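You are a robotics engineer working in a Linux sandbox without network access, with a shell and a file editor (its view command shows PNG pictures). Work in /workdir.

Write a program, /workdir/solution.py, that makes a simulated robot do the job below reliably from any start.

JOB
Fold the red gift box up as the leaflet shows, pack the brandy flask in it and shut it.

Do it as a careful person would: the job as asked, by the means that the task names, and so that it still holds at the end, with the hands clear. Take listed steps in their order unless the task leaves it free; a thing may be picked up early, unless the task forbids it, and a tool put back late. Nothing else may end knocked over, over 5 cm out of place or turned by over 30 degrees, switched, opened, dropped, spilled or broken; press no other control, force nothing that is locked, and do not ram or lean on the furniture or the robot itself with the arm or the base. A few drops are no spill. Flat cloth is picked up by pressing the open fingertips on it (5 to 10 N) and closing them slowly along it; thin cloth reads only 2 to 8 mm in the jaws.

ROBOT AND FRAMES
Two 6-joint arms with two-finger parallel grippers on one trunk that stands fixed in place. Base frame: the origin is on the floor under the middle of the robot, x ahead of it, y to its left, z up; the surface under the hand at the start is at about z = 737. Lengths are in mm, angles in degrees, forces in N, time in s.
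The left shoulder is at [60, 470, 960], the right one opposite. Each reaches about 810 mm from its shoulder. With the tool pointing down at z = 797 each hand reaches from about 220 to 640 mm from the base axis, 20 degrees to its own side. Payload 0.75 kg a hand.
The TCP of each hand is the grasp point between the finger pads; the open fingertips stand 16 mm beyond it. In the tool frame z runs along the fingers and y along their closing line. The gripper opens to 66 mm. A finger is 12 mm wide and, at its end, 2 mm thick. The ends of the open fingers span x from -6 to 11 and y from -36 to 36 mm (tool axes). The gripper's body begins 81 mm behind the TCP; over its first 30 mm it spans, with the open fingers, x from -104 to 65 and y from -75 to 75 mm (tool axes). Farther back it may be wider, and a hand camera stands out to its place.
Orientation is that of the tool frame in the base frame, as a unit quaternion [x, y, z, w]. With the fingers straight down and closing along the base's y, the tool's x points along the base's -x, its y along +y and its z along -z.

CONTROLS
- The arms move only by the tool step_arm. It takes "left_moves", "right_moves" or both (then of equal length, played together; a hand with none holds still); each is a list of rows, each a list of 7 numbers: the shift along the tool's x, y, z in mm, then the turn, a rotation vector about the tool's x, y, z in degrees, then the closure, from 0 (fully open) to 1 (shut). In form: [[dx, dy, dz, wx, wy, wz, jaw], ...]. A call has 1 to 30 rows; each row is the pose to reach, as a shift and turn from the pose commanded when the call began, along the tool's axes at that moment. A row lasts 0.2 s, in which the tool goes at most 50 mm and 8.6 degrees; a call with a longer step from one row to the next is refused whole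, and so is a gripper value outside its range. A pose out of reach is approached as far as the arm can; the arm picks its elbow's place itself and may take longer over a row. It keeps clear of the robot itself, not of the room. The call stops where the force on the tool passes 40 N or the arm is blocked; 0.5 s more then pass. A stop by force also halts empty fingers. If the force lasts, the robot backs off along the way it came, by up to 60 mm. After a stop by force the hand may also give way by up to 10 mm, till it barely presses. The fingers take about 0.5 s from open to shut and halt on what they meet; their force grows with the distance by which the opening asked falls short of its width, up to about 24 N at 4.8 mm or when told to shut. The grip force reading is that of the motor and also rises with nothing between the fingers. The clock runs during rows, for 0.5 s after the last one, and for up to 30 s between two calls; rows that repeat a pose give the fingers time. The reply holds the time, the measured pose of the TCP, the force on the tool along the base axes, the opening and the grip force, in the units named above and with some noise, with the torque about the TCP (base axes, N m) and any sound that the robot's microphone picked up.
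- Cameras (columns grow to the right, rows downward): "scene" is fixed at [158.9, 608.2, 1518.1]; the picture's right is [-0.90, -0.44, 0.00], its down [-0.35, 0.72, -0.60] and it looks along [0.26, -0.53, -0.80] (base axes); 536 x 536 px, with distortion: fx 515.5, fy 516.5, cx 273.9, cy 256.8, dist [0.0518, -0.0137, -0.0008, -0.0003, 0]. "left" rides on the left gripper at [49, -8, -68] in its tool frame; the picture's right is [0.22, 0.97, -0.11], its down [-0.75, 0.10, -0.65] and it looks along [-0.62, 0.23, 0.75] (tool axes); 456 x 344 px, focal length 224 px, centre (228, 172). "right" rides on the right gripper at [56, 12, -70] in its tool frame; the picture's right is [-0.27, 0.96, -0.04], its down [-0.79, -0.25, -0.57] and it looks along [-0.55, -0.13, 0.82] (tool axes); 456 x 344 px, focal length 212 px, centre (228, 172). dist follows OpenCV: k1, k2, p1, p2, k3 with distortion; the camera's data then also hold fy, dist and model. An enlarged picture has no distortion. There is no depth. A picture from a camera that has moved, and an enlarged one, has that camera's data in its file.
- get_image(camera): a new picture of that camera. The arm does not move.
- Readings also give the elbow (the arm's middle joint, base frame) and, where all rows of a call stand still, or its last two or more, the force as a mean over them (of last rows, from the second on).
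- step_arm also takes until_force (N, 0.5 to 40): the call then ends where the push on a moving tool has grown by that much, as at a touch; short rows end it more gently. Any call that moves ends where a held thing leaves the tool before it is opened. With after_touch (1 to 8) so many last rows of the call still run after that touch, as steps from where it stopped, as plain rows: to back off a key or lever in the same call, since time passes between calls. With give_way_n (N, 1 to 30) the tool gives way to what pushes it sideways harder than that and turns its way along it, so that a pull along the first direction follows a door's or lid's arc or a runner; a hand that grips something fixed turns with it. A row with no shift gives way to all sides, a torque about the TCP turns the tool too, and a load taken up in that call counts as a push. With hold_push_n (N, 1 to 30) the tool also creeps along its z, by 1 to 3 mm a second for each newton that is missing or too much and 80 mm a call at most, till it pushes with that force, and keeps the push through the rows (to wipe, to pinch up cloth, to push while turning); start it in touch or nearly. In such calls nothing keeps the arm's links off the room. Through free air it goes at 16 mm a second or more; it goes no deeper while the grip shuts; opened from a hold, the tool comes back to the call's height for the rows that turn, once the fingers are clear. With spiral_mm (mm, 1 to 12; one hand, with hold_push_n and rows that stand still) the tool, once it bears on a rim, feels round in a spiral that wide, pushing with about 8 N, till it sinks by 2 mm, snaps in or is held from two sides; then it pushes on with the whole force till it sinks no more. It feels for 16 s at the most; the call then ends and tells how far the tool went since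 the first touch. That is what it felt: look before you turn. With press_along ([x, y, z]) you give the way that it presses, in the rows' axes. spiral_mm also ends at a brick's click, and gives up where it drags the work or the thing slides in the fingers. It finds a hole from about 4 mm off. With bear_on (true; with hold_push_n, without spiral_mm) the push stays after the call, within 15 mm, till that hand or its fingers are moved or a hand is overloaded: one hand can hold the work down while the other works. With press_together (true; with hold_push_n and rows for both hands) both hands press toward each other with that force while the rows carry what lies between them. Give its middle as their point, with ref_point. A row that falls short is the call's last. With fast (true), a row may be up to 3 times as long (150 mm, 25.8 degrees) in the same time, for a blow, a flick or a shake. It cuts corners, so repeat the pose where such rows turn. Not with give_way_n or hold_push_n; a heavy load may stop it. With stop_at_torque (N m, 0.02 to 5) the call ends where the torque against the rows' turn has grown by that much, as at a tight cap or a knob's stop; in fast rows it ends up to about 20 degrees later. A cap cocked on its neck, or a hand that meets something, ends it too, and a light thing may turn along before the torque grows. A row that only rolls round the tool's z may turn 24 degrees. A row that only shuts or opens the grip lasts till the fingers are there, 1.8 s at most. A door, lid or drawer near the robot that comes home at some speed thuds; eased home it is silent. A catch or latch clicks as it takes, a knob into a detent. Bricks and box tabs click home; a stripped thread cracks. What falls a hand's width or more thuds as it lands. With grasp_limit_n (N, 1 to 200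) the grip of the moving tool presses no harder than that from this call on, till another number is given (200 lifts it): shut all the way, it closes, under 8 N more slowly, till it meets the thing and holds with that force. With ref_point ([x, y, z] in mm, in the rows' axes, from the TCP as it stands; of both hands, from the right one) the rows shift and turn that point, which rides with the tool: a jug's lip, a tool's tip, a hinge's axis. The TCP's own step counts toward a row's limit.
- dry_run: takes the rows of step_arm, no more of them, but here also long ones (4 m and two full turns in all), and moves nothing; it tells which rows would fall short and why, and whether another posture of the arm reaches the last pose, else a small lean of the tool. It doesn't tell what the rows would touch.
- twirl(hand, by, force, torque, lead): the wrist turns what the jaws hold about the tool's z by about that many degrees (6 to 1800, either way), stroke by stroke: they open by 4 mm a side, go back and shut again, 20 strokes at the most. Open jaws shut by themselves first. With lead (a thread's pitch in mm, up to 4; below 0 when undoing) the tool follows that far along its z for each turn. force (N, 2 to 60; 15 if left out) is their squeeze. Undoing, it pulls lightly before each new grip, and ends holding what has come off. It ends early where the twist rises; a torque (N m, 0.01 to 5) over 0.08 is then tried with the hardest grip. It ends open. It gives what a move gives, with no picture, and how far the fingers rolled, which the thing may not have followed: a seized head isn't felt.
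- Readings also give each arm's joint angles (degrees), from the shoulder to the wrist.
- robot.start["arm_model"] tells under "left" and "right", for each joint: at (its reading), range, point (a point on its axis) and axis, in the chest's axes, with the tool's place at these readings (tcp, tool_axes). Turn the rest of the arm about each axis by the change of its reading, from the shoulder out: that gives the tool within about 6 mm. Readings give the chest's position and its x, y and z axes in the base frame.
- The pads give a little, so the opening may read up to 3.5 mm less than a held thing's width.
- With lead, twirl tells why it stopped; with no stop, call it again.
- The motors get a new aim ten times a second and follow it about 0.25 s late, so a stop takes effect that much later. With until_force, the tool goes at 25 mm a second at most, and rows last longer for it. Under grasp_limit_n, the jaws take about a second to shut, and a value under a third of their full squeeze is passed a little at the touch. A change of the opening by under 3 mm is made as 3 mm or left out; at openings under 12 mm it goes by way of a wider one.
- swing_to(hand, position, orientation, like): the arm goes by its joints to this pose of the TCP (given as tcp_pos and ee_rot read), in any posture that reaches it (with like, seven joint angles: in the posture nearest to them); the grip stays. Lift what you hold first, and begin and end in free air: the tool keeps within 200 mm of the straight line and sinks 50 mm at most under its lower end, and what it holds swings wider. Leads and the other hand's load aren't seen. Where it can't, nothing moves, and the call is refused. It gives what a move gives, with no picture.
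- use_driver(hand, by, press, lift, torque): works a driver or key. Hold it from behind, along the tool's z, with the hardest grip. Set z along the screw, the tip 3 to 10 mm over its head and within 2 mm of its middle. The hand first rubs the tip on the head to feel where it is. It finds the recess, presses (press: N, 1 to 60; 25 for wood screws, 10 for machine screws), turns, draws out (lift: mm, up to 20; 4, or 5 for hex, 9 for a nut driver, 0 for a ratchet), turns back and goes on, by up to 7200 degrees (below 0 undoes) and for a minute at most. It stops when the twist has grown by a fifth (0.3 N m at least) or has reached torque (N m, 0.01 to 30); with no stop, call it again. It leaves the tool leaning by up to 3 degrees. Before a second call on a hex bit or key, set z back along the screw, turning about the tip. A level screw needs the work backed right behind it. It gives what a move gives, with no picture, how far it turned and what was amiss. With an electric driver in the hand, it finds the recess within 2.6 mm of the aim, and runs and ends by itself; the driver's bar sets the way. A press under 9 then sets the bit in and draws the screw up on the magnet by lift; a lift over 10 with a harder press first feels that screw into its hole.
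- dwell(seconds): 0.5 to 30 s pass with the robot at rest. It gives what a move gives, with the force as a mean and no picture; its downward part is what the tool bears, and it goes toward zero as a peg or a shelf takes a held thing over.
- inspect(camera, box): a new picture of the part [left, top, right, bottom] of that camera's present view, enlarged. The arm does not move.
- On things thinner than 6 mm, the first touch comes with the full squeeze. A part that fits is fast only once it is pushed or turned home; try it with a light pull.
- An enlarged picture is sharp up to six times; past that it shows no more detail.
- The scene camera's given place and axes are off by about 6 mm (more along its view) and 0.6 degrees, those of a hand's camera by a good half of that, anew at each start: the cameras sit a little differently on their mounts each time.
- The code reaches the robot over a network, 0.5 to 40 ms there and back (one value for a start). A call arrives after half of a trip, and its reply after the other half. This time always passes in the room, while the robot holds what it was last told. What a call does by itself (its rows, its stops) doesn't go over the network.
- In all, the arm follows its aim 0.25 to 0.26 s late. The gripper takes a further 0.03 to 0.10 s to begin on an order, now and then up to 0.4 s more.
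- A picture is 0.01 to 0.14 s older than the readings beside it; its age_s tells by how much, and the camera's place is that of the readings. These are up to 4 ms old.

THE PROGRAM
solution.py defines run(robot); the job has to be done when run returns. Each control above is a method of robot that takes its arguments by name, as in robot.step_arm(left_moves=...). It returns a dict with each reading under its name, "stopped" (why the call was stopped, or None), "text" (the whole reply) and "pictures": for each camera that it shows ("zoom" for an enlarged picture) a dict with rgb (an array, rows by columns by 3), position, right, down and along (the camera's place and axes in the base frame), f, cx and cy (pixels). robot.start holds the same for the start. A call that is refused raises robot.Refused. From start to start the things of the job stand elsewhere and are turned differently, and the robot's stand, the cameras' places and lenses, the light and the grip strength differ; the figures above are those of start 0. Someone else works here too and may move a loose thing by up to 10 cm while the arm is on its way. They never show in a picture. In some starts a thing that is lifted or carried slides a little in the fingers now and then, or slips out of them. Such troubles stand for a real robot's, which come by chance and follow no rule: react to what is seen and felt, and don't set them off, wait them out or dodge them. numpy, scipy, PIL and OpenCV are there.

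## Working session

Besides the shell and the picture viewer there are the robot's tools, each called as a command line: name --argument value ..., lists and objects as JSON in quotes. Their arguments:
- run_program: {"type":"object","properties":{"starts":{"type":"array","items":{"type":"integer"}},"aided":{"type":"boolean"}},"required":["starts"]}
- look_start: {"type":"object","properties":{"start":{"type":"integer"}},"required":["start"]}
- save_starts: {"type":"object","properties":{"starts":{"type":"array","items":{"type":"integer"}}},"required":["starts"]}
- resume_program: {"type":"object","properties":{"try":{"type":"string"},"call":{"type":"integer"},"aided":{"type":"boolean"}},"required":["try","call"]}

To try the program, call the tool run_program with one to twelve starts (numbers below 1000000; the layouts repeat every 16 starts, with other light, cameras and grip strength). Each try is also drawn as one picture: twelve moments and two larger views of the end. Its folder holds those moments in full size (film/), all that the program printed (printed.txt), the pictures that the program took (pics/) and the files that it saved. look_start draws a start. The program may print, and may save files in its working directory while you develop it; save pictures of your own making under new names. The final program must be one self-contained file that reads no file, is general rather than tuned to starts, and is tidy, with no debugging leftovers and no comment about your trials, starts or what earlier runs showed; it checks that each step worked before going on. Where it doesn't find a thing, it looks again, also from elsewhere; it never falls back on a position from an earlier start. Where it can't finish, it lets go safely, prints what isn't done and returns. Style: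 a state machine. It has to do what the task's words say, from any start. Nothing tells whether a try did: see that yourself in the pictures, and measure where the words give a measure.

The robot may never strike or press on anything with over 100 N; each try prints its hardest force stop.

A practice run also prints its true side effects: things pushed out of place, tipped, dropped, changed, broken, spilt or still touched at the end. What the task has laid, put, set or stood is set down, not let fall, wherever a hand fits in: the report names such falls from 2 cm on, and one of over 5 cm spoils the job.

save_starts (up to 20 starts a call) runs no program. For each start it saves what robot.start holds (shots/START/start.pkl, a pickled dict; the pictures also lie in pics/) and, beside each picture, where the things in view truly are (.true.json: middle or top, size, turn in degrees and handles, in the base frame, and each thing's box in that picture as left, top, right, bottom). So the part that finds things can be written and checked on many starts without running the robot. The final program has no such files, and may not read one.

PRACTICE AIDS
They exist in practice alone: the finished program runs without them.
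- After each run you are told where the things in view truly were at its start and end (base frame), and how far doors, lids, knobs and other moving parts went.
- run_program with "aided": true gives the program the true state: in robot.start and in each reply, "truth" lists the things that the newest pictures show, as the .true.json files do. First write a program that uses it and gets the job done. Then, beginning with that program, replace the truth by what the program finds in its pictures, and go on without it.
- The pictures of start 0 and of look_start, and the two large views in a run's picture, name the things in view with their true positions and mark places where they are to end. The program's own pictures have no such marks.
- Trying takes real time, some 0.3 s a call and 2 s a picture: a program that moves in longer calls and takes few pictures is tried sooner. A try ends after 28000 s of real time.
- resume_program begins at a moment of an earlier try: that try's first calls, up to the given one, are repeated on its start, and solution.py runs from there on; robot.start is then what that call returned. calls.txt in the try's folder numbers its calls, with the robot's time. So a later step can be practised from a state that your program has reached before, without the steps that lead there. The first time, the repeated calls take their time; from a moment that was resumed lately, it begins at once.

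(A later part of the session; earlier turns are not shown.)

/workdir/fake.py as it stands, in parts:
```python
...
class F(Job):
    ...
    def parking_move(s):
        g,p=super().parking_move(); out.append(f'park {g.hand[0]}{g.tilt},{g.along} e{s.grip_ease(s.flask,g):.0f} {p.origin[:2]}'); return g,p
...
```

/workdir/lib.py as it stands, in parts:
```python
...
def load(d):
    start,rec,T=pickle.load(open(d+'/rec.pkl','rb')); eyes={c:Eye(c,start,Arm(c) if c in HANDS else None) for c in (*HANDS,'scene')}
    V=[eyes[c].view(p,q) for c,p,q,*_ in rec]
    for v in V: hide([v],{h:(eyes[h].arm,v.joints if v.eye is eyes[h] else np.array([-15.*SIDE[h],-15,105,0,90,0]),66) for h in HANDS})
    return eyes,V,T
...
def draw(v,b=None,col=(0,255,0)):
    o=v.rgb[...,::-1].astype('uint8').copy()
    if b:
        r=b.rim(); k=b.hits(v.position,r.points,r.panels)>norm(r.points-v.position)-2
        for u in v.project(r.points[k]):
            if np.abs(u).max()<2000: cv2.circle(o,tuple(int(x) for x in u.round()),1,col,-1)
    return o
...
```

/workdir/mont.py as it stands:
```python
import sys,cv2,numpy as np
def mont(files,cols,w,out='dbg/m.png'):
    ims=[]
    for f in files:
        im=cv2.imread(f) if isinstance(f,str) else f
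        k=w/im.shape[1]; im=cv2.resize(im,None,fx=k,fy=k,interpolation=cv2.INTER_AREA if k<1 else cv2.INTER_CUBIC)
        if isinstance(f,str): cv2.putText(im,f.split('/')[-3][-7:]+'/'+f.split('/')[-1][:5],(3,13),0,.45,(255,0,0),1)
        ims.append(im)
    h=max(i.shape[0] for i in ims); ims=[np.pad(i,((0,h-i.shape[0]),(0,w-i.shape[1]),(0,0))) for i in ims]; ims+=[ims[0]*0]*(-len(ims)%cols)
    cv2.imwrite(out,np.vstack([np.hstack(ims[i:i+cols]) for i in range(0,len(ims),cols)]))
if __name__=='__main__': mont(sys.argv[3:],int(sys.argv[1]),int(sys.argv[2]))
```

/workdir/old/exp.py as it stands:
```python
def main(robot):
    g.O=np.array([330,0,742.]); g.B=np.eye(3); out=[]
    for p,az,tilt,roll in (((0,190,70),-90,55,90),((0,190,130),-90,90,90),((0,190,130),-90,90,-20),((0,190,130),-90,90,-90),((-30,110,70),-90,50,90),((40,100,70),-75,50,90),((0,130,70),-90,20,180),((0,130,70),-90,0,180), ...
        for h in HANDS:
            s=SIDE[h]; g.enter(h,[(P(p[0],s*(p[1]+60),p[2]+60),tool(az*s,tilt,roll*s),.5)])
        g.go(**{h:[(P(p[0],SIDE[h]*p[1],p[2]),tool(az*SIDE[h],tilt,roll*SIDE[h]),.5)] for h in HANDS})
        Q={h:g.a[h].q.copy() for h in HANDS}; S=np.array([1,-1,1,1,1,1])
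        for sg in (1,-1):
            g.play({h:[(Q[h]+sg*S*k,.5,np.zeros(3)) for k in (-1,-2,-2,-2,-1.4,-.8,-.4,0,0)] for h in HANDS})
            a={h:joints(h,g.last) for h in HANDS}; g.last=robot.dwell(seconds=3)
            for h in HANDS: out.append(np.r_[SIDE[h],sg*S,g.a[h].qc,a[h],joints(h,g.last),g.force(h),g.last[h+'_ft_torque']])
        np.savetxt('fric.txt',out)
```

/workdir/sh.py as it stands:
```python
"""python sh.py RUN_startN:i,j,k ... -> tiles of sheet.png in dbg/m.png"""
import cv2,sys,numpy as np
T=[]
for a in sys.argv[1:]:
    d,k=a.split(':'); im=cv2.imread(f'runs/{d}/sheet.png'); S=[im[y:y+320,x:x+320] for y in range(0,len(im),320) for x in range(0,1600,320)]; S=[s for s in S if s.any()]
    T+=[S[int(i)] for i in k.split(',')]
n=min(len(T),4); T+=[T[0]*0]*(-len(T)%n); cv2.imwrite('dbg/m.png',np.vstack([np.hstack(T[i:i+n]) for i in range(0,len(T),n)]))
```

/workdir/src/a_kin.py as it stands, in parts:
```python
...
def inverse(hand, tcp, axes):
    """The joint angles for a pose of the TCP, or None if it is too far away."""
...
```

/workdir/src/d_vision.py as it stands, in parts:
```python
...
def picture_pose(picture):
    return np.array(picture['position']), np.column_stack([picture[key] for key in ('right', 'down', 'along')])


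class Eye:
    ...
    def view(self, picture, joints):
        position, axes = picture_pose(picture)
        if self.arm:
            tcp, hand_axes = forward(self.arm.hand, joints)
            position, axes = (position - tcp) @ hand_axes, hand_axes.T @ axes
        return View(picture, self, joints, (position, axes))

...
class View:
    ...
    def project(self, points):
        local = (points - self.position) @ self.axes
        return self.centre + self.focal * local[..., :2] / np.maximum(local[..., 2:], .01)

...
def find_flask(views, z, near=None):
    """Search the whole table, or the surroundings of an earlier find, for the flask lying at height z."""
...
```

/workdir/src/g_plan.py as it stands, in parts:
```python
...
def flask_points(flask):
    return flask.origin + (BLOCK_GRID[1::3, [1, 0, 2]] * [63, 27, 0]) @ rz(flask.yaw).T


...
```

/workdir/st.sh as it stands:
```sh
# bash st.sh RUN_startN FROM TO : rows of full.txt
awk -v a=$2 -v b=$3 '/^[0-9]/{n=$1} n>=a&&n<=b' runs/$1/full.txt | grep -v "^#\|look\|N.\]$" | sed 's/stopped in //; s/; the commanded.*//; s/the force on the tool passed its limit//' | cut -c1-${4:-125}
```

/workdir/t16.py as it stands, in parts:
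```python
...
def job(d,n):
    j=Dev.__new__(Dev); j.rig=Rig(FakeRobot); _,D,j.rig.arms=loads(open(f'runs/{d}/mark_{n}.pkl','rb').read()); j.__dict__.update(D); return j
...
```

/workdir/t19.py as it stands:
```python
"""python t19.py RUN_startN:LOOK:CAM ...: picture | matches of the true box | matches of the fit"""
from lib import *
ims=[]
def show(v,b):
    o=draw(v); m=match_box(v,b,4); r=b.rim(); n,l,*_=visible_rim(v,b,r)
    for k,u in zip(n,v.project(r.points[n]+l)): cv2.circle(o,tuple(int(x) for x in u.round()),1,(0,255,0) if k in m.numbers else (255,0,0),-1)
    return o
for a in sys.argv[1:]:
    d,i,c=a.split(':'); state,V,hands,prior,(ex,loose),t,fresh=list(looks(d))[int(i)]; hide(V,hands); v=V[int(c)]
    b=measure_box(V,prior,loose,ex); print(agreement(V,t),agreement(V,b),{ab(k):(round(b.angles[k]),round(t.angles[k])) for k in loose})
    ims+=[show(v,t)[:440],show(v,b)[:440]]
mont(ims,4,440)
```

```bash
cd /workdir && bash st.sh 073_start1 438 527 135 | grep -v "tip_lid+2"; echo; bash st.sh 073_start8 495 552 135
```

```text
438 tip_lid+1 [ 0 -2 0] t0 l 81,109,115 g28 F12 r 81,102,147 g51 F10
445 tip_lid+1 lw=102 lid=-26 rw=98 tuck=90 [-1 1 0] t0 l 75,76,113 g28 F16 r 69,66,123 g51 F7
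452 tip_lid+1 lw=115 lid=-5 [-2 3 -1] t0 l 47,73,119 g28 F12 r 36,64,125 g51 F9
459 tip_lid+1 lid=19 [-0 2 0] t0 l 17,74,107 g28 F10 r 6,64,113 g51 F7
466 tip_lid+1 lid=32 [1 3 1] t0 l 6,75,94 g28 F9 r -17,63,97 g51 F4
473 tip_lid+1 lid=49 rw=99 tuck=84 [2 3 3] t0 l -6,74,78 g28 F7 r -25,65,77 g51 F5
480 set_lid+9 lw=88 lid=74 rw=88 tuck=72 [0 2 1] t0 l -8,80,56 g22 F4 r -47,107,107 g51 F10
481 withdraw+4 back=92 [0 2 1] t0 l -8,80,56 g22 F3 r -49,144,138 g51 F9
482 set_lid+12 [0 2 1] t0 l -9,80,56 g21 F3 r -49,145,138 g51 F10
483 set_lid+12 [-1 3 1] t0 l -10,80,56 g21 F4 r -49,145,138 g51 F10
484 set_lid+12 [-1 3 1] t0 l -10,80,57 g21 F5 r -49,145,138 g51 F9
485 set_lid+13 [-2 3 1] t0 l -11,80,56 g21 F6 r -49,145,138 g51 F9
486 withdraw+4 [-3 3 2] t0 l 0,157,126 g21 F9 r -49,145,138 g51 F10
493 ready+1 lid=51 [ 2 -1 -0] t0 l 77,175,74 g0 F4
494 back_up+6 [ 2 -1 -0] t0 l 67,41,16 g0 F10
495 back_up+7 [ 2 -1 -0] t0 l 68,41,16 g0 F10
496 back_up+8 [-3 -2 2] t0 l 53,32,2 g0 F18
501 ready+1 [ 2 -1 -0] t0 l 59,30,2 g0 F18 r -59,128,193 g30 F9
502 ready+1 [ 2 -1 -0] t0 l 59,30,2 g0 F18 r -40,121,170 g30 F9
503 insert_tuck+9 [ 2 -1 -0] t0 l 59,30,2 g0 F19 r -66,-31,129 g30 F10
504 insert_tuck+10 [ 2 -1 -0] t0 l 59,30,2 g0 F18 r -66,-32,129 g30 F6
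505 insert_tuck+10 [ 2 -1 -0] t0 l 59,30,2 g0 F19 r -64,-30,129 g30 F3
506 insert_tuck+11 lid=54 tuck=119 [ 3 -2 1] t0 l 59,29,2 g0 F18 r -16,-25,88 g31 F14
507 insert_tuck+13 [ 3 -2 1] t0 l 59,29,2 g0 F17 r -15,-25,88 g31 F12
508 insert_tuck+13 [ 3 -2 1] t0 l 59,29,2 g0 F17 r -15,-25,87 g31 F13
509 insert_tuck+13 [ 3 -2 1] t0 l 59,29,2 g0 F17 r -14,-26,87 g31 F10
510 insert_tuck+14 lid=60 tuck=115 [ 2 -1 -0] t0 l 59,29,2 g0 F17 r -22,-28,79 g32 F10
511 insert_tuck+13 [ 2 -1 -0] t0 l 59,29,2 g0 F18 r -22,-28,78 g32 F11
512 insert_tuck+13 [ 2 -2 -0] t0 l 59,29,2 g0 F17 r -23,-27,78 g32 F4
513 insert_tuck+13 [ 2 0 -0] t0 l 59,29,2 g0 F19 r -23,-28,79 g31 F7
  TEXT 514 ["right hand out of reach, approached as far as the arm can: row 3 (row 3: the arm can't take that pose from this posture; s
514 insert_tuck+14 tuck=111 [ 1 0 -1] t0 l 59,29,2 g0 F2 r -26,-30,77 g31 F1
  TEXT 515 ['row 1 (right hand): the held thing left the tool
515 insert_tuck+14 [ 2 1 -1] t0 l 60,29,2 g0 F2 r -26,-30,77 g31 F4
516 insert_tuck+14 [ 2 1 -1] t0 l 60,29,2 g0 F3 r -26,-30,78 g31 F4
517 insert_tuck+14 [ 1 2 -3] t0 l 60,29,2 g0 F8 r -26,-33,80 g31 F2
518 insert_tuck+13 [ 1 2 -3] t0 l 60,29,2 g0 F8 r -27,-33,80 g31 F3
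519 insert_tuck+13 tuck=108 [ 1 2 -3] t0 l 60,29,2 g0 F9 r -26,-33,80 g31 F2
520 insert_tuck+13 [ 1 2 -2] t0 l 60,29,2 g0 F8 r -27,-32,79 g31 F2
521 insert_tuck+14 lid=68 [ 1 2 -2] t0 l 60,29,2 g0 F9 r -30,-33,71 g31 F5
522 insert_tuck+13 [ 1 2 -2] t0 l 60,29,2 g0 F8 r -30,-32,71 g31 F4
523 insert_tuck+13 tuck=104 [ 1 1 -2] t0 l 60,29,2 g0 F9 r -31,-32,68 g31 F7
524 insert_tuck+13 lid=72 [ 2 1 -2] t0 l 61,29,2 g0 F7 r -31,-31,66 g31 F9
  TEXT 525 ["right hand out of reach, approached as far as the arm can: row 2 (row 2: the arm would meet the robot's body; short by 3.0
525 insert_tuck+14 tuck=107 [ 2 1 -2] t0 l 61,29,2 g0 F3 r -30,-31,64 g31 F1
  TEXT 526 ["right hand out of reach, approached as far as the arm can: row 1 (row 1: the arm would meet the robot's body; short by 4.0
526 insert_tuck+14 [ 2 1 -2] t0 l 61,28,2 g0 F2 r -30,-31,64 g31 F2
  TROUBLE 526 ['shut_box', 'insert_tuck', 'go', 'go'] a pose was out of reach

499 ready+1 [ 2 -1 1] t0 l 63,30,3 g0 F21 r -54,139,188 g30 F10
500 ready+1 [ 2 -1 1] t0 l 63,30,3 g0 F21 r -41,122,170 g30 F10
501 insert_tuck+9 [ 2 -1 1] t0 l 63,30,3 g0 F21 r -70,-29,130 g38 F11
502 insert_tuck+10 [ 2 -1 1] t0 l 63,30,3 g0 F21 r -70,-30,130 g38 F7
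503 insert_tuck+10 [ 2 -1 1] t0 l 63,30,3 g0 F21 r -69,-30,130 g38 F11
504 insert_tuck+11 lid=56 tuck=122 [ 4 -3 3] t0 l 63,30,3 g0 F20 r -15,-25,92 g39 F14
505 insert_tuck+13 [ 4 -3 3] t0 l 63,30,3 g0 F19 r -14,-25,92 g39 F8
506 insert_tuck+13 [ 4 -3 3] t0 l 63,30,3 g0 F19 r -16,-25,90 g39 F13
507 insert_tuck+13 [ 4 -3 3] t0 l 63,30,3 g0 F21 r -17,-25,89 g39 F10
508 insert_tuck+14 lid=60 tuck=114 [ 4 -2 3] t0 l 63,30,3 g0 F21 r -23,-27,84 g37 F5
509 insert_tuck+13 [ 4 -2 3] t0 l 63,30,3 g0 F20 r -24,-27,83 g37 F1
510 insert_tuck+13 [ 3 -1 2] t0 l 63,30,3 g0 F20 r -25,-29,84 g37 F7
511 insert_tuck+13 [ 3 -1 2] t0 l 63,30,3 g0 F22 r -25,-29,84 g37 F9
512 insert_tuck+14 lid=63 [3 0 1] t0 l 63,30,3 g0 F20 r -26,-31,81 g37 F3
513 insert_tuck+13 [3 0 1] t0 l 63,30,3 g0 F21 r -27,-31,81 g36 F4
514 insert_tuck+13 tuck=110 [ 3 -1 2] t0 l 63,30,3 g0 F19 r -28,-29,78 g37 F4
515 insert_tuck+13 lid=66 [ 3 -2 2] t0 l 63,30,3 g0 F21 r -30,-29,76 g37 F5
516 insert_tuck+14 lid=73 tuck=106 [ 3 -3 2] t0 l 63,30,3 g0 F19 r -33,-28,67 g37 F4
517 insert_tuck+13 [ 3 -3 2] t0 l 63,30,3 g0 F21 r -34,-28,66 g37 F5
518 insert_tuck+13 [ 3 -3 2] t0 l 63,30,3 g0 F20 r -33,-29,67 g37 F4
519 insert_tuck+13 [ 3 -3 2] t0 l 63,30,3 g0 F20 r -33,-29,66 g37 F10
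520 insert_tuck+14 tuck=110 [ 2 -1 -0] t0 l 63,30,3 g0 F19 r -32,-31,68 g38 F11
  TEXT 521 ["right hand out of reach, approached as far as the arm can: row 2 (row 2: the arm would meet the robot's body; short by 6.0
521 insert_tuck+15 [ 2 -1 -0] t0 l 63,30,3 g0 F20 r -33,-32,68 g38 F14
  TROUBLE 521 ['shut_box', 'insert_tuck', 'go', 'go'] a pose was out of reach
523 withdraw+4 [ 2 -1 -0] t0 l 64,31,3 g0 F7 r -33,-32,68 g38 F14
524 lift_off+3 [-6 -2 -5] t0 l 62,26,9 g15 F9 r -40,-37,68 g38 F11
525 lift_off+7 [-6 -2 -5] t0 l 94,92,129 g16 F5 r -40,-37,68 g38 F13
  TEXT 527 ["right hand out of reach, approached as far as the arm can: row 1 (row 1: the arm would meet the robot's body; short by 14.
527 withdraw+4 [-6 -2 -5] t0 r -40,-37,68 g38 F12
528 lift_off+7 lid=69 tuck=101 [ 4 -6 2] t0 r -31,25,177 g39 F8
537 ready+1 [ 1 -1 0] t0 l 81,175,73 g0 F4
538 back_up+6 [ 1 -1 0] t0 l 71,39,18 g0 F10
539 back_up+7 [ 1 -1 0] t0 l 72,39,18 g0 F9
540 back_up+7 [ 1 -1 0] t0 l 74,41,17 g0 F4
541 back_up+7 [ 1 -1 0] t0 l 70,41,15 g0 F10
542 back_up+8 [-4 -3 2] t0 l 55,31,3 g0 F19
547 ready+1 [ 1 -1 0] t0 l 62,29,3 g0 F19 r -56,138,191 g30 F9
548 ready+1 [ 1 -1 0] t0 l 62,29,3 g0 F19 r -40,121,171 g30 F9
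549 press_lid+6 [ 1 -1 0] t0 l 62,29,3 g0 F18 r -33,-30,118 g50 F13
550 press_lid+7 lid=77 [ 1 -1 0] t0 l 62,29,3 g0 F18 r -40,-31,75 g50 F7
551 press_lid+8 lid=91 tuck=88 [ 1 -2 0] t0 l 62,29,3 g0 F18 r -43,-29,57 g50 F8
552 press_lid+9 [ 1 -2 0] t0 l 62,29,3 g0 F18 r -43,-29,56 g50 F8
```

```bash
cd /workdir && sed -n '/^def tool/,$p' src/a_kin.py | grep -v '^$' | sed -n '1,12p'; sed -n '/^HAND_BLOCKS\|^BLOCK_GRID/,$p' src/a_kin.py | head -60; grep -n "JOINT_M\|^SHOULDER\|^UPPER\|^WRIST\|^FORE" src/a_kin.py | head -8
```

```text
def tool(heading, tilt, roll):
    """Tool axes that point toward a heading, tilted from straight down; roll 0 has the camera on top."""
    return rz(heading) @ ry(-tilt) @ rx(180) @ rz(roll)
# ---------------------------------------------------------------- the arms
UPPER_ARM = np.array([59.55, 0., 300.])
FOREARM = 300.
WRIST_TO_TCP = 199.8
TCP_TO_TIP = np.array([2., 0., 16.])
JOINT_MIN = np.array([-175., -104, 2, -175, 3, -176])
JOINT_MAX = np.array([175., 70, 178, 175, 126, 176])
SERVO_STIFFNESS = np.array([43, 265, 227, 78, 37, 10.4])      # N m / rad
SERVO_FRICTION = np.array([.31, .57, .35, .10, .14, .26])     # degrees of lag
BLOCK_GRID = np.array([(x, y, z) for x in (-1, 0, 1) for y in (-1, -.5, 0, .5, 1) for z in (-1, 0, 1)])


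def hand_points(tip, axes, gap):
    middles, halves = hand_blocks(gap)
    return (middles[:, None] + halves[:, None] * BLOCK_GRID).reshape(-1, 3) @ axes.T + tip


def hand_distance(tip, axes, gap, points):
    """How far the nearest of the points is from the gripper."""
    middles, halves = hand_blocks(gap)
    out = np.abs(((points - tip) @ axes)[:, None] - middles) - halves
    return (norm(np.maximum(out, 0)) + np.minimum(out.max(2), 0)).min()


def beam_distance(points):
    """How far the nearest of the points is from the cross beam of the robot's own frame."""
    return np.hypot(np.maximum(points[:, 0] - 178, 0), np.maximum(np.abs(points[:, 2] - 814.5) - 24.5, 0)).min()


86:UPPER_ARM = np.array([59.55, 0., 300.])
87:FOREARM = 300.
88:WRIST_TO_TCP = 199.8
90:JOINT_MIN = np.array([-175., -104, 2, -175, 3, -176])
91:JOINT_MAX = np.array([175., 70, 178, 175, 126, 176])
```

```bash
cd /workdir && bash st.sh 073_start2 237 266 120 | grep -v "ready\|hold"| sed 's/ l -5[0-9],[0-9]*,[0-9]* g[0-9]* F[0-9]*//'; echo; bash st.sh 073_start2 296 331 125 | grep -v "ready\|hold" | sed 's/ r -5[0-9],[0-9]*,[0-9]* g[0-9]* F[0-9]*//'; python sh.py 073_start2:9,10,11
```

```text
240 kink_side+9 [-2 -0 -1] t0 r -17,196,42 g66 F7
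241 kink_side+10 ro=63 [-2 -0 -1] t0 r -15,87,57 g66 F9
242 kink_side+12 rbe=92 ri=18 ro=88 rt=62 [-2 -0 -1] t0 r -16,8,86 g40 F9
243 kink_side+12 rbe=89 ro=-0 rt=128 [-2 -0 -1] t0 r -15,78,54 g39 F8
244 kink_side+15 rt=131 [-2 -0 -1] t0 r -16,78,52 g39 F6
245 kink_side+16 ri=7 ro=19 rt=76 [-2 -0 -1] t0 r -15,141,136 g66 F10
247 raise_side+5 [-2 -0 -1] t0 r -15,132,47 g66 F6
248 raise_side+6 ro=82 rt=68 [3 6 0] t0 r -19,66,65 g66 F8
249 raise_side+6 [3 6 0] t0 r -21,64,65 g66 F9
250 roll_side+3 rbe=92 ro=86 rt=73 [3 6 0] t0 r -19,69,57 g44 F5
251 roll_side+4 rbe=89 ri=90 ro=88 rt=54 [3 6 0] t0 r -12,71,28 g35 F9
252 latch_side+7 ri=114 rt=47 [3 6 0] t0 r -11,76,27 g19 F12
253 latch_side+8 [3 5 0] t0 r -12,78,27 g17 F7
254 latch_side+10 ri=124 rt=54 [2 4 0] t0 r -14,83,25 g9 F11
255 latch_side+11 back=78 rt=58 [2 4 0] t0 r -13,83,25 g8 F7
256 latch_side+11 [2 4 0] t0 r -14,83,25 g8 F5
257 latch_side+10 ri=117 rt=63 [ 1 3 -1] t0 r -13,84,24 g8 F5
258 latch_side+11 back=81 ri=114 rt=66 [1 3 0] t0 r -12,84,24 g8 F9
259 latch_side+11 [ 1 3 -1] t0 r -13,84,23 g8 F6
260 latch_side+10 ri=110 rt=70 [-0 2 -1] t0 r -11,85,24 g8 F4
261 latch_side+11 ri=107 rt=74 [-0 2 -1] t0 r -11,85,24 g8 F4
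262 latch_side+11 [-0 2 -1] t0 r -11,85,24 g8 F3
263 latch_side+10 ri=101 rt=80 [-0 1 -1] t0 r -11,85,24 g8 F5
  TEXT 264 ['heard: click']
264 latch_side+11 back=88 ri=98 rt=82 [-0 1 -1] t0 r -11,86,23 g8 F7
265 latch_side+11 [-0 1 -1] t0 r -11,85,23 g8 F5
266 latch_side+14 [-0 1 -1] t0 r -10,87,24 g30 F6

301 kink_side+9 [-3 -0 -1] t0 l -17,197,41 g66 F7
302 kink_side+10 lo=59 [-3 -0 -1] t0 l -15,88,57 g66 F11
303 kink_side+12 li=18 lo=89 lt=62 [-3 -0 -1] t0 l -18,7,86 g40 F10
304 kink_side+12 lo=-0 lt=125 [-3 -0 -1] t0 l -18,74,55 g39 F9
305 kink_side+15 [-3 -0 -1] t0 l -18,75,54 g39 F9
306 kink_side+16 li=8 lt=73 [-3 -0 -1] t0 l -15,141,137 g66 F9
308 raise_side+5 [-3 -0 -1] t0 l -16,132,45 g66 F9
309 raise_side+6 li=11 lo=65 lt=63 [ 3 -7 -2] t2 l -11,76,62 g66 F11
310 raise_side+6 li=7 lo=79 [ 2 -5 -2] t1 l -19,66,63 g66 F7
311 roll_side+3 li=16 lo=60 lt=85 [ 4 -7 -3] t0 l -15,78,51 g58 F9 r -49,36,28 g2 F16
312 roll_side+4 back=92 lbe=118 li=120 lo=77 lt=-2 [ 3 -6 -2] t0 l -11,69,37 g47 F24 r -49,36,28 g2 F16
313 latch_side+7 [ 3 -6 -2] t0 l -11,68,36 g47 F20 r -49,36,28 g2 F14
314 latch_side+8 [ 3 -5 -2] t0 l -12,70,35 g47 F13
315 latch_side+10 lbe=111 lt=1 [ 3 -5 -2] t0 l -12,71,35 g47 F14
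316 latch_side+11 lbe=106 [-2 2 -1] t0 l -16,76,24 g44 F11
317 latch_side+11 lt=3 [-2 2 -1] t0 l -17,76,24 g44 F12
318 latch_side+10 lbe=98 [-2 2 -1] t0 l -17,76,24 g44 F11
319 latch_side+11 lbe=89 [-4 4 -1] t0 l -17,77,21 g43 F10
320 latch_side+11 lfe=89 [-4 4 -2] t0 l -17,77,21 g43 F15
321 latch_side+10 [-4 3 -2] t0 l -17,77,21 g43 F15
322 latch_side+11 [-7 6 -1] t0 l -19,78,18 g42 F11 r -60,26,28 g2 F9
323 latch_side+11 [-6 6 -1] t0 l -18,78,18 g42 F15 r -60,26,28 g2 F10
324 latch_side+10 [-6 6 -1] t0 l -18,78,19 g42 F15 r -60,26,28 g2 F9
325 latch_side+11 [-7 6 0] t0 l -19,78,17 g42 F10 r -60,26,28 g2 F9
326 latch_side+11 [-6 6 -1] t1 l -18,78,19 g42 F15
327 latch_side+14 [-6 6 -1] t1 l -18,78,19 g42 F14
328 withdraw+4 lo=56 lt=-1 [-20 37 5] t25 l -43,98,96 g43 F33 r -72,7,45 g3 F20
  TROUBLE 328 ['<lambda>', 'fold_side'] the left side wall did not click home
330 withdraw+4 lbe=92 lfe=92 [-20 37 5] t26 l -43,97,97 g43 F9 r -71,8,45 g3 F21
  TEXT 331 ['stops so far: 1, the hardest at 40 N', 'row 10 (left hand):  at 40 N (the readings are from after the stop) (han
331 lift_off+7 lbe=86 lfe=87 lo=38 lt=4 [-33 51 11] t41 l -63,101,141 g43 F4 r -81,-2,54 g3 F5
```

View /workdir/dbg/m.png

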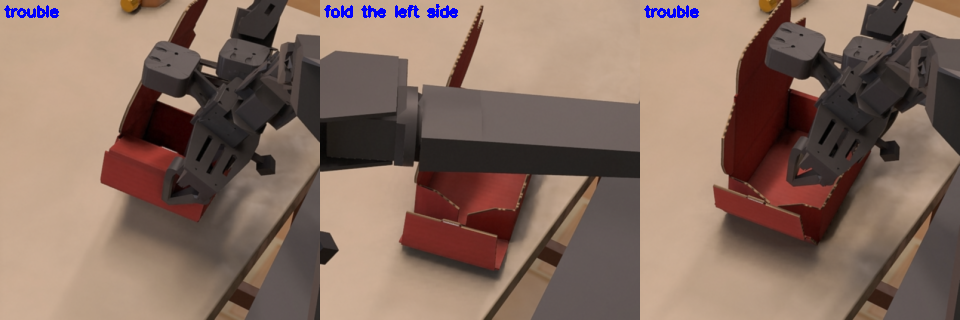

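```bash
cd /workdir && bash st.sh 073_start2 368 390 100 | grep -v "ready\|hold" | sed 's/ r -[0-9]*,[0-9]*,[0-9]* g[0-9]* F[0-9]*//' | grep "="; echo; bash st.sh 073_start4 179 207 125 | grep -v ready; echo;  bash st.sh 073_start3 98 167 125 | grep -v "ready\|withdraw\|lift_off"
```

```text
369 raise_side+6 lbe=89 lfe=89 li=19 lo=82 lt=-39 [-2 -2 -1] t0 l -20,68,64 g66 F8
371 roll_side+3 li=9 lo=86 [-1 -2 -1] t0 l -20,71,55 g44 F6
372 roll_side+4 li=70 lo=57 lt=-36 [-0 -5 -2] t0 l 3,99,25 g36 F32
373 latch_side+7 back=88 li=75 lo=90 lt=-83 lw=10 [ 1 -5 -2] t0 l -1,83,28 g12 F6
374 latch_side+7 li=71 lt=-79 [ 1 -5 -2] t0 l -1,81,29 g12 F10
377 latch_side+10 li=46 lt=-34 [ 1 -2 -1] t0 l -3,84,31 g5 F5
378 latch_side+11 li=40 lt=-28 [-1 -2 -1] t0 l -4,84,30 g5 F2
380 latch_side+10 li=36 lt=-36 [-1 -2 -1] t0 l -4,84,31 g5 F3
383 latch_side+10 lt=-29 [-1 -2 -1] t0 l -4,84,31 g5 F5
384 latch_side+11 lt=-26 [-1 -2 -1] t0 l -4,84,31 g5 F3
389 latch_side+14 lo=79 [-1 -2 0] t0 l -5,84,31 g30 F5
390 withdraw+4 li=45 lo=51 [-1 -2 -1] t0 l -27,109,119 g30 F10

186 take_front_wall+6 [1 1 1] t0 r -68,44,15 g66 F9
  TEXT 187 ['row 5 (right hand): the held thing left the tool
187 take_front_wall+7 front=58 [10 2 1] t0 r -61,42,19 g13 F3
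188 take_front_wall+7 [9 2 1] t0 r -64,41,19 g14 F3
189 take_front_wall+7 front=73 [ 4 2 -0] t0 r -61,40,22 g6 F2
190 take_front_wall+9 front=82 [ 6 3 -0] t6 r -52,39,35 g2 F9
191 pinch+1 [ 6 3 -0] t6 r -52,39,35 g2 F9
192 take_front_wall+12 [ 6 4 -0] t6 r -51,40,36 g2 F10
193 hold+14 [2 1 1] t7 r -54,43,38 g2 F3
200 wipe_ear+11 [1 1 1] t7 l -82,125,16 g0 F8 r -56,43,38 g2 F2
201 wipe_ear+12 lfe=47 [ 23 -19 -5] t5 l -28,80,12 g0 F17 r -39,56,37 g2 F7
202 wipe_ear+13 [ 23 -19 -5] t4 l -28,80,11 g0 F17 r -39,56,37 g2 F7
203 wipe_ear+14 lfe=25 [ 9 -6 -2] t6 l -31,182,86 g0 F11 r -49,47,38 g2 F2
  TROUBLE 207 ['<lambda>', 'fold_ears', 'require'] the left front ear crease stands at 28 degrees

99 nudge_blank+2 [0 0 0] t0 l 184,134,92 g0 F7
100 nudge_blank+3 [0 0 0] t0 l 185,136,14 g0 F3
101 nudge_blank+4 [ -6 -23 -8] t0 l 179,75,3 g0 F8
102 nudge_blank+5 [ -6 -23 -8] t0 l 182,100,92 g0 F5
115 press_down+2 [-1 0 0] t0 l 44,43,108 g60 F4
116 press_down+3 [-1 0 0] t0 l 20,2,18 g60 F7
117 press_down+4 [-1 -1 0] t0 l 22,-1,7 g61 F26
123 scoop+11 [-0 0 1] t0 l 23,0,7 g61 F26 r 26,179,22 g66 F6
124 scoop+12 [-0 0 1] t0 l 23,0,7 g61 F27 r 9,165,29 g66 F7
125 pinch_flap+5 [-0 0 1] t0 l 23,0,7 g61 F25 r 25,138,43 g66 F7
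126 pinch_flap+6 [-0 0 1] t0 l 23,0,7 g61 F25 r 26,157,23 g0 F5
127 pinch+1 [-0 0 1] t0 l 23,0,7 g61 F25 r 26,157,23 g0 F5
  TROUBLE 127 ['fetch_blank', 'take_flap', 'pinch_flap', 'pinch'] the card is not flat between the fingers of the right hand
142 press_down+2 [-1 -1 0] t0 l 22,49,106 g60 F3
143 press_down+3 [-1 -1 0] t0 l 22,0,17 g60 F7
144 press_down+4 [-1 -1 0] t0 l 24,1,7 g60 F27
150 scoop+11 [0 0 1] t0 l 25,3,7 g60 F25 r 23,178,24 g66 F11
151 scoop+12 [0 0 1] t0 l 25,3,7 g60 F24 r 20,176,26 g66 F13
152 scoop+16 [0 0 1] t0 l 25,3,7 g60 F23 r 2,153,57 g66 F7
153 scoop+17 [0 0 1] t0 l 25,3,7 g60 F24 r 25,178,62 g66 F12
154 scoop+11 [0 0 1] t0 l 25,3,7 g60 F23 r 24,176,23 g66 F11
155 scoop+12 [0 0 1] t0 l 25,3,7 g60 F24 r 20,176,27 g66 F16
156 scoop+16 [0 0 1] t0 l 25,3,7 g60 F24 r 3,150,60 g66 F6
157 scoop+17 [0 0 1] t0 l 25,3,7 g60 F23 r 24,171,69 g66 F11
158 scoop+11 [0 0 1] t0 l 25,3,7 g60 F23 r 22,178,23 g66 F11
159 scoop+12 [0 0 1] t0 l 25,3,7 g60 F23 r 18,176,26 g66 F15
160 scoop+16 [0 0 1] t0 l 25,3,7 g60 F22 r 4,147,64 g66 F5
161 scoop+17 [0 0 1] t0 l 25,3,7 g60 F22 r 25,165,75 g66 F12
162 scoop+11 [0 0 1] t0 l 25,3,7 g60 F23 r 23,176,23 g66 F11
163 scoop+12 [0 0 1] t0 l 25,3,7 g60 F23 r 20,176,26 g66 F15
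164 scoop+16 [0 0 1] t0 l 25,3,7 g60 F22 r 4,147,65 g66 F6
165 scoop+17 [0 0 1] t0 l 25,3,7 g60 F22 r 24,165,75 g66 F12
166 scoop+11 [0 0 1] t0 l 25,3,7 g60 F23 r 24,176,24 g66 F11
167 scoop+12 [0 0 1] t0 l 25,3,7 g60 F23 r 20,177,26 g66 F12
  TROUBLE 167 ['fetch_blank', 'take_flap', 'pinch_flap', 'scoop'] the right hand did not get under the side flap
```

```bash
cd /workdir && grep -h -A1 "left the tool" runs/07[23]_*/full.txt | grep "^[0-9]" | awk '{print $2}' | sort | uniq -c; grep -h "TEXT 187" runs/073_start4/full.txt; grep -h "^187\|^188" runs/073_start4/calls.txt | cut -c1-500; for s in 072_start0 073_start8 073_start10; do grep -h -B1 -A2 "left the tool" runs/$s/full.txt | grep "^[0-9]" | cut -c1-110 | head -9; done
```

```text
      1 carry_flask+1
      1 insert_tuck+13
      6 insert_tuck+14
      5 latch_side+7
      3 lift_off+3
      2 lift_off+7
      1 set_flask_down+6
      2 take_front_wall+7
  TEXT 187 ['stopped in row 5 (right hand): the held thing left the tool; the commanded pose is now the measured one']
187 460.0 s step_arm
188 461.3 s step_arm
521 withdraw+4 tuck=111 [ 0 2 -2] t0 l 63,28,3 g0 F11 r -27,-30,84 g34 F2
522 lift_off+3 tuck=114 [-5 1 -4] t0 l 61,23,10 g16 F5 r -30,-32,83 g34 F4
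523 lift_off+3 lid=53 tuck=106 [-3 3 -6] t0 l 64,24,10 g16 F2 r -27,-35,96 g33 F4
561 withdraw+4 [ 0 -0 -1] t0 l 61,30,3 g0 F10 r -27,-29,83 g34 F3
562 lift_off+3 [-5 -0 -2] t0 l 59,25,10 g16 F6 r -30,-32,83 g34 F3
563 lift_off+3 lid=52 [-6 3 -4] t0 l 60,26,10 g15 F4 r -26,-35,95 g33 F5
604 insert_tuck+14 lid=70 [ 0 -0 -0] t0 l 61,29,3 g0 F19 r -34,-31,68 g34 F4
605 insert_tuck+13 tuck=111 [ 0 -0 -0] t0 l 61,29,3 g0 F6 r -34,-31,67 g34 F3
606 insert_tuck+13 [ 0 -0 -0] t0 l 61,29,3 g0 F9 r -35,-31,67 g34 F3
```

```bash
cd /workdir && for d in runs/07[23]_*; do echo -n "${d#runs/} "; grep -h "scoop+1[26]" $d/full.txt | awk '{s=""; for(i=3;i<=NF;i++){ if($i~/^[lr]i=/) s=s $i" "; if($i=="g66") s=s $(i-2)":"$(i-1)" "$(i+1)} printf "%s%s ", ($2=="scoop+12"?"| ":"> "), s}' | cut -c1-250; echo; done | grep -v "^$"; ls runs/073_start3/film | head -3; python sh.py 073_start3:4,6,8
```

```text
072_start0 | l:25,180,27 F15 > l:17,155,58 F9 | l:22,174,28 F13 | r:17,172,27 F7 | l:18,173,28 F11 
072_start1 | l:23,166,28 F15 > l:0,126,49 F6 | li=3 l:17,150,28 F8 |  
072_start2 | l:23,178,26 F13 > l:17,154,59 F10 | l:20,170,26 F8 | r:20,172,29 F9 | l:15,171,27 F8 
072_start3 |  |  > li=22 l:26,167,61 F12 | l:26,175,12 F6 
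072_start4 | l:24,176,28 F18 > li=21 l:24,166,57 F13 | l:22,170,28 F12 > li=14 l:16,152,59 F10 | l:23,172,27 F11 > li=14 l:16,149,63 F10 | l:22,170,28 F14 | r:20,170,27 F8 > ri=6 r:10,156,54 F10 | r:22,175,27 F14 > ri=28 r:22,163,60 F13 | r:19,170,28 F10 
072_start6 | l:23,170,26 F16 > l:9,142,56 F11 |  |  |  
073_start1 | l:23,166,28 F13 > l:1,126,50 F8 | li=3 l:15,148,28 F8 | r:19,158,29 F8 | ri=18 l:12,155,28 F7 
073_start10 | r:23,165,27 F18 > r:8,121,51 F13 | ri=3 r:17,143,27 F10 | l:20,158,29 F9 | r:13,157,27 F6 
073_start2 | l:22,178,26 F13 > l:18,150,59 F10 | l:19,164,26 F9 | r:18,171,29 F8 | l:15,169,27 F8 
073_start3 | r:9,165,29 F7 | r:20,176,26 F13 > r:2,153,57 F7 | r:20,176,27 F16 > r:3,150,60 F6 | r:18,176,26 F15 > r:4,147,64 F5 | r:20,176,26 F15 > r:4,147,65 F6 | r:20,177,26 F12 | r:9,165,29 F7 
073_start4 | l:24,175,27 F17 > l:14,151,56 F10 | l:24,176,27 F19 > l:13,149,60 F10 | l:23,176,28 F20 > l:15,146,63 F10 | l:23,176,27 F19 > li=44 l:24,156,67 F9 | l:18,166,28 F12 | r:20,169,27 F9 | l:13,165,28 F11 
073_start5 
073_start7 
073_start8 | r:21,178,27 F17 > ri=16 r:20,171,54 F14 | r:21,178,27 F18 > ri=33 r:20,163,64 F13 |  | l:20,170,29 F8 | r:10,165,28 F10 
00_0s.png
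01_29s.png
02_47s.png
```

View /workdir/dbg/m.png

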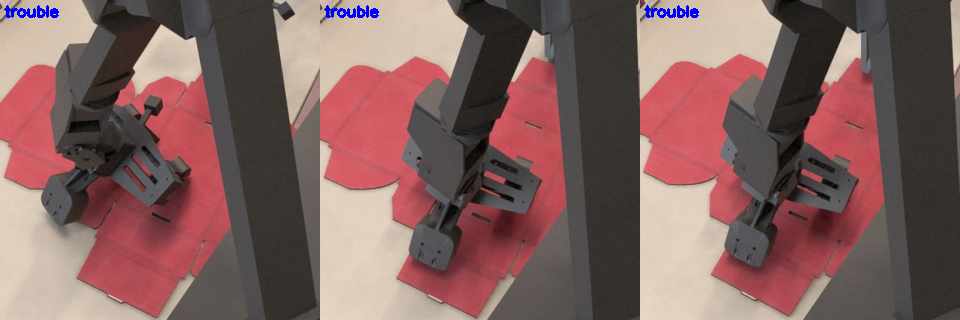

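```bash
cd /workdir && sed -n '/^def search_box/,$p' src/d_vision.py | sed -n '/^def flask_\|^def find_flask/,/^def find_leaflet/p'; sed -n 66,84p runs/073_start5/calls.txt | awk '{printf "%s:%s ",$1,$4}'; cat t16.py | head -20; ls runs/073_start5/pics | grep png | sed -n '20,30p' | tr '\n' ' '; cat exp.py
```

```text
def flask_pattern(x, y):
    """A purple dot on a pale label on an amber body."""
    dot = np.hypot(x + 18.5, y)
    label = (np.abs(x + 18.5) < 31) & (np.abs(y) < 21.5)
    outside = np.maximum(np.abs(y) - np.clip(49 - x, 9, 27), np.abs(x) - 63)
    return contrast(dot < 8, dot < 12), contrast((outside < 0) & ~label, outside < 8)


def find_flask(views, z, near=None):
    """Search the whole table, or the surroundings of an earlier find, for the flask lying at height z."""
    cell = 2.5 if near is None else .5
    if near is None:
        x, y = np.mgrid[150:800:cell, -560:560:cell]
        yaws = range(-180, 180, 10)
    else:
        x, y = np.mgrid[-90:90:cell, -90:90:cell] + near.origin[:2, None, None]
        yaws = near.yaw + np.arange(-12, 13)
    points = np.dstack([x, y, np.full(x.shape, z)])
    layers, count = 0, .002
    for view in views:
        red, green, blue = np.moveaxis(view.colours(view.project(points + UP * FLASK_HEIGHT)), -1, 0)
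        rays = view.position - points
        lit = (np.maximum(red, blue) > .8 * view.dark) * (300 * rays[..., 2] / norm(rays) ** 2) ** 4
        purple = (np.minimum(blue, red) - green - np.maximum(red - 1.4 * blue, 0)) / (blue + green + 20)
        amber = (np.minimum(green + .3 * (red - green), 2 * green - blue) - blue) / (green + blue + 20)
        layers, count = layers + lit * np.clip([purple / .12, amber / .25 - .5], 0, 1), count + lit
    score, spot, yaw = best_overlay(layers / count, cell, 75, flask_pattern, yaws)
    return Place(points[spot], yaw) if score > .6 else None


def find_leaflet(views, z):
66:inspect 67:step_arm 68:dwell 69:get_image 70:step_arm 71:step_arm 72:step_arm 73:step_arm 74:step_arm 75:step_arm 76:dwell 77:get_image 78:step_arm 79:step_arm 80:step_arm 81:dwell 82:get_image 83:step_arm 84:inspect from lib import *
import os; cw=os.getcwd(); os.chdir('/tmp'); exec(open('/workdir/dev.py').read(),globals()); os.chdir(cw)
def job(d,n):
    j=Dev.__new__(Dev); j.rig=Rig(FakeRobot); _,D,j.rig.arms=loads(open(f'runs/{d}/mark_{n}.pkl','rb').read()); j.__dict__.update(D); return j
if __name__=='__main__':
  j=job('071_start4',320); h=j.box.size[2]; print(j.box.origin,j.box.yaw,[j.rig.arms[k].offsets for k in HANDS])
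  for x,y,yaw in ((*j.box.origin[:2],j.box.yaw),(357,15,0),(357,15,-5),(357,15,5)):
    b=j.box.moved(x,y,yaw)
    for hand in HANDS:
        w=b.way(hand,*j.fork((-3.01,h-34),(-3,h-34))); print(round(x),hand,j.rig.arms[hand].solve(w.tip,w.axes))
069_right.png 072_right.png 076_right.png 079_right.png 082_zoom.png 086_left.png 095_left.png 102_left.png 104_zoom.png 108_left.png 117_left.png 
```

```bash
cd /workdir && cat > t23.py <<'E'
from t16 import *
import json
def pic_view(j,d,name):
    m=json.load(open(f'runs/{d}/pics/{name}.json')); cam=name.split('_')[1]
    return m
j=job('073_start5',66); print(j.flask, j.parking_move()); print(str(pic_view(j,'073_start5','086_left'))[:900])
E
python t23.py; grep -n "def looks" -A16 lib.py | cut -c1-260; sed -n '/^class Eye/,/^class View/p' src/d_vision.py; cd runs/073_start5/pics; python ../../../mont.py 3 456 086_left.png 095_left.png 102_left.png 2>&1 | tail -1; ls dbg 2>/dev/null
```

```text
Place(origin=array([605., -42., 747.]), yaw=-80) (Grip(hand='left', flip=0, tilt=54, along=-40), Place(origin=array([ 480., -220.,  747.]), yaw=np.float64(-59.23728046576108)))
{'position': [374.2, -20.3, 1046.9], 'right': [-0.7828, -0.1375, -0.607], 'down': [-0.2887, 0.9443, 0.1584], 'along': [0.5513, 0.2993, -0.7788], 'f': 210.7, 'cx': 228.0, 'cy': 172.0, 'age_s': 0.025}
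18:def looks(d):
19-    import os; cw=os.getcwd(); os.chdir('/tmp'); exec(open('/workdir/dev.py').read(),globals()); os.chdir(cw)
20-    eyes,L=loads(open(f'runs/{d}/looks.pkl','rb').read()); F=sorted((f for f in glob.glob(f'runs/{d}/pics/*.png') if '/000_' not in f),key=lambda f:int(f.split('/')[-1].split('_')[0]))
21-    for state,n,cams,hands,prior,a,t,fresh in L:
22-        V=[]
23-        for (c,q),f in zip(cams,F[n-len(cams):n]):
24-            p=json.load(open(f[:-3]+'json')); p['rgb']=cv2.imread(f)[...,::-1]; V.append(eyes[c].view(p,q))
25-        yield state,V,{h:(eyes[h].arm,*hands[h]) for h in HANDS},prior,a,t,fresh
26-def draw(v,b=None,col=(0,255,0)):
27-    o=v.rgb[...,::-1].astype('uint8').copy()
28-    if b:
29-        r=b.rim(); k=b.hits(v.position,r.points,r.panels)>norm(r.points-v.position)-2
30-        for u in v.project(r.points[k]):
31-            if np.abs(u).max()<2000: cv2.circle(o,tuple(int(x) for x in u.round()),1,col,-1)
32-    return o
33-def hide(V,hands):
34-    class R(Rig):
class Eye:
    """A camera on an arm or in the room, with the error of its stated place."""

    def __init__(self, name, start, arm):
        self.arm = arm
        self.error = np.zeros(6)
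        picture = start['pictures'][name]
        first = self.view(picture, read_joints(name, start) if arm else None)
        self.mount, self.focal, self.centre, self.size = first.mount, first.focal, first.centre, first.rgb.shape[1::-1]
        self.sight = self.mount[1] @ [0, -sin(22), cos(22)]

    def pose(self, joints, mount):
        position, axes = mount[0] + self.error[:3], turn(self.error[3:]) @ mount[1]
        if self.arm is None:
            return position, axes
        tip, hand_axes = self.arm.pose(joints)
        return tip + hand_axes @ (position - TCP_TO_TIP), hand_axes @ axes

    def view(self, picture, joints):
        position, axes = picture_pose(picture)
        if self.arm:
            tcp, hand_axes = forward(self.arm.hand, joints)
            position, axes = (position - tcp) @ hand_axes, hand_axes.T @ axes
        return View(picture, self, joints, (position, axes))

    def frame(self, joints, points):
        """The part of the whole picture that shows the points, or None if they are out of sight."""
        position, axes = self.pose(joints, self.mount)
        local = (points - position) @ axes
        pixels = self.centre + self.focal * local[:, :2] / np.maximum(local[:, 2:], 1)
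        low, high = np.clip([pixels.min(0) - 12, pixels.max(0) + 12], 0, self.size)
        return np.r_[low, high].astype(int).tolist() if (high - low).min() > 30 else None


class View:
IndexError: list index out of range
```

```bash
cd /workdir && ls runs/073_start5/pics | grep png | sed -n '25,30p' | tr '\n' ' '; cat >> t16.py <<'E'
def pic_view(j,d,name):
    """a stored, not enlarged hand picture as a calibrated view"""
    p=json.load(open(f'runs/{d}/pics/{name}.json')); cam=name.split('_')[1]; p['rgb']=cv2.imread(f'runs/{d}/pics/{name}.png')[...,::-1]
    pos,ax=picture_pose(p); e=j.eyes[cam]; A=ax@e.mount[1].T
    return e.view(p,inverse(cam,pos-A@e.mount[0],A))
E
cat > t23.py <<'E'
from t16 import *
j=job('073_start5',66); z=j.box.origin[2]; ims=[]
for n in ('086_left','095_left','102_left'):
    v=pic_view(j,'073_start5',n); r=find_flask([v],z); f=r and find_flask([v],z,r); print(n,r,f); f=f or f0; f0=f
    o=draw(v)
    for u in v.project(flask_points(f)+[0,0,25]): cv2.circle(o,tuple(int(x) for x in u.round()),1,(0,255,0),-1)
    ims.append(o)
mont(ims,3,456)
E
python t23.py
```

```text
086_left.png 095_left.png 102_left.png 104_zoom.png 108_left.png 117_left.png 086_left Place(origin=array([605., -42., 747.]), yaw=-70) Place(origin=array([606., -42., 747.]), yaw=np.int64(-69))
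095_left None None
102_left Place(origin=array([608., -42., 747.]), yaw=-70) Place(origin=array([607., -42., 747.]), yaw=np.int64(-68))
```

View /workdir/dbg/m.png

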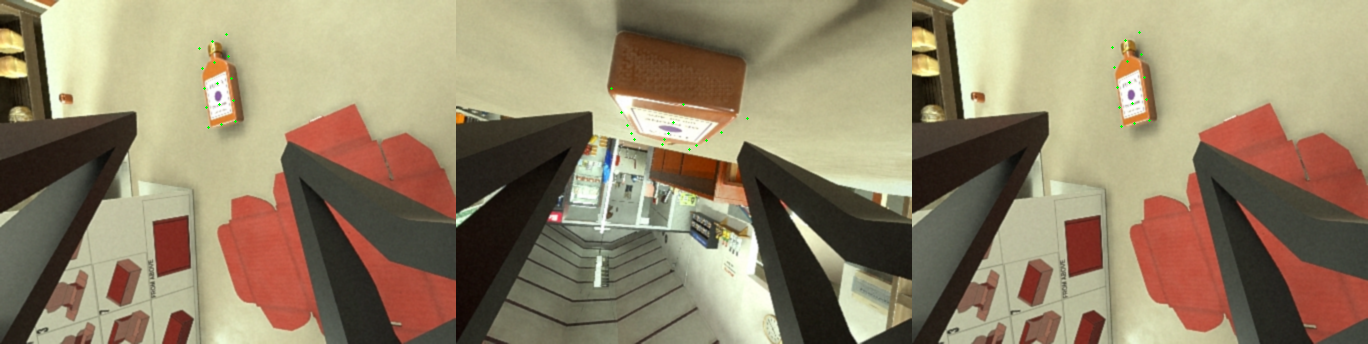

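```bash
cd /workdir && python t19.py 073_start7:0:0 073_start7:0:1 073_start10:0:0 073_start10:0:1 | cut -c1-40
```

```text
[75 97] [98 70] {'front': (-1, 0), 'back
[75 97] [98 70] {'front': (-1, 0), 'back
[120  10] [  9 234] {'front': (0, 0), 'b
[120  10] [  9 234] {'front': (0, 0), 'b
```

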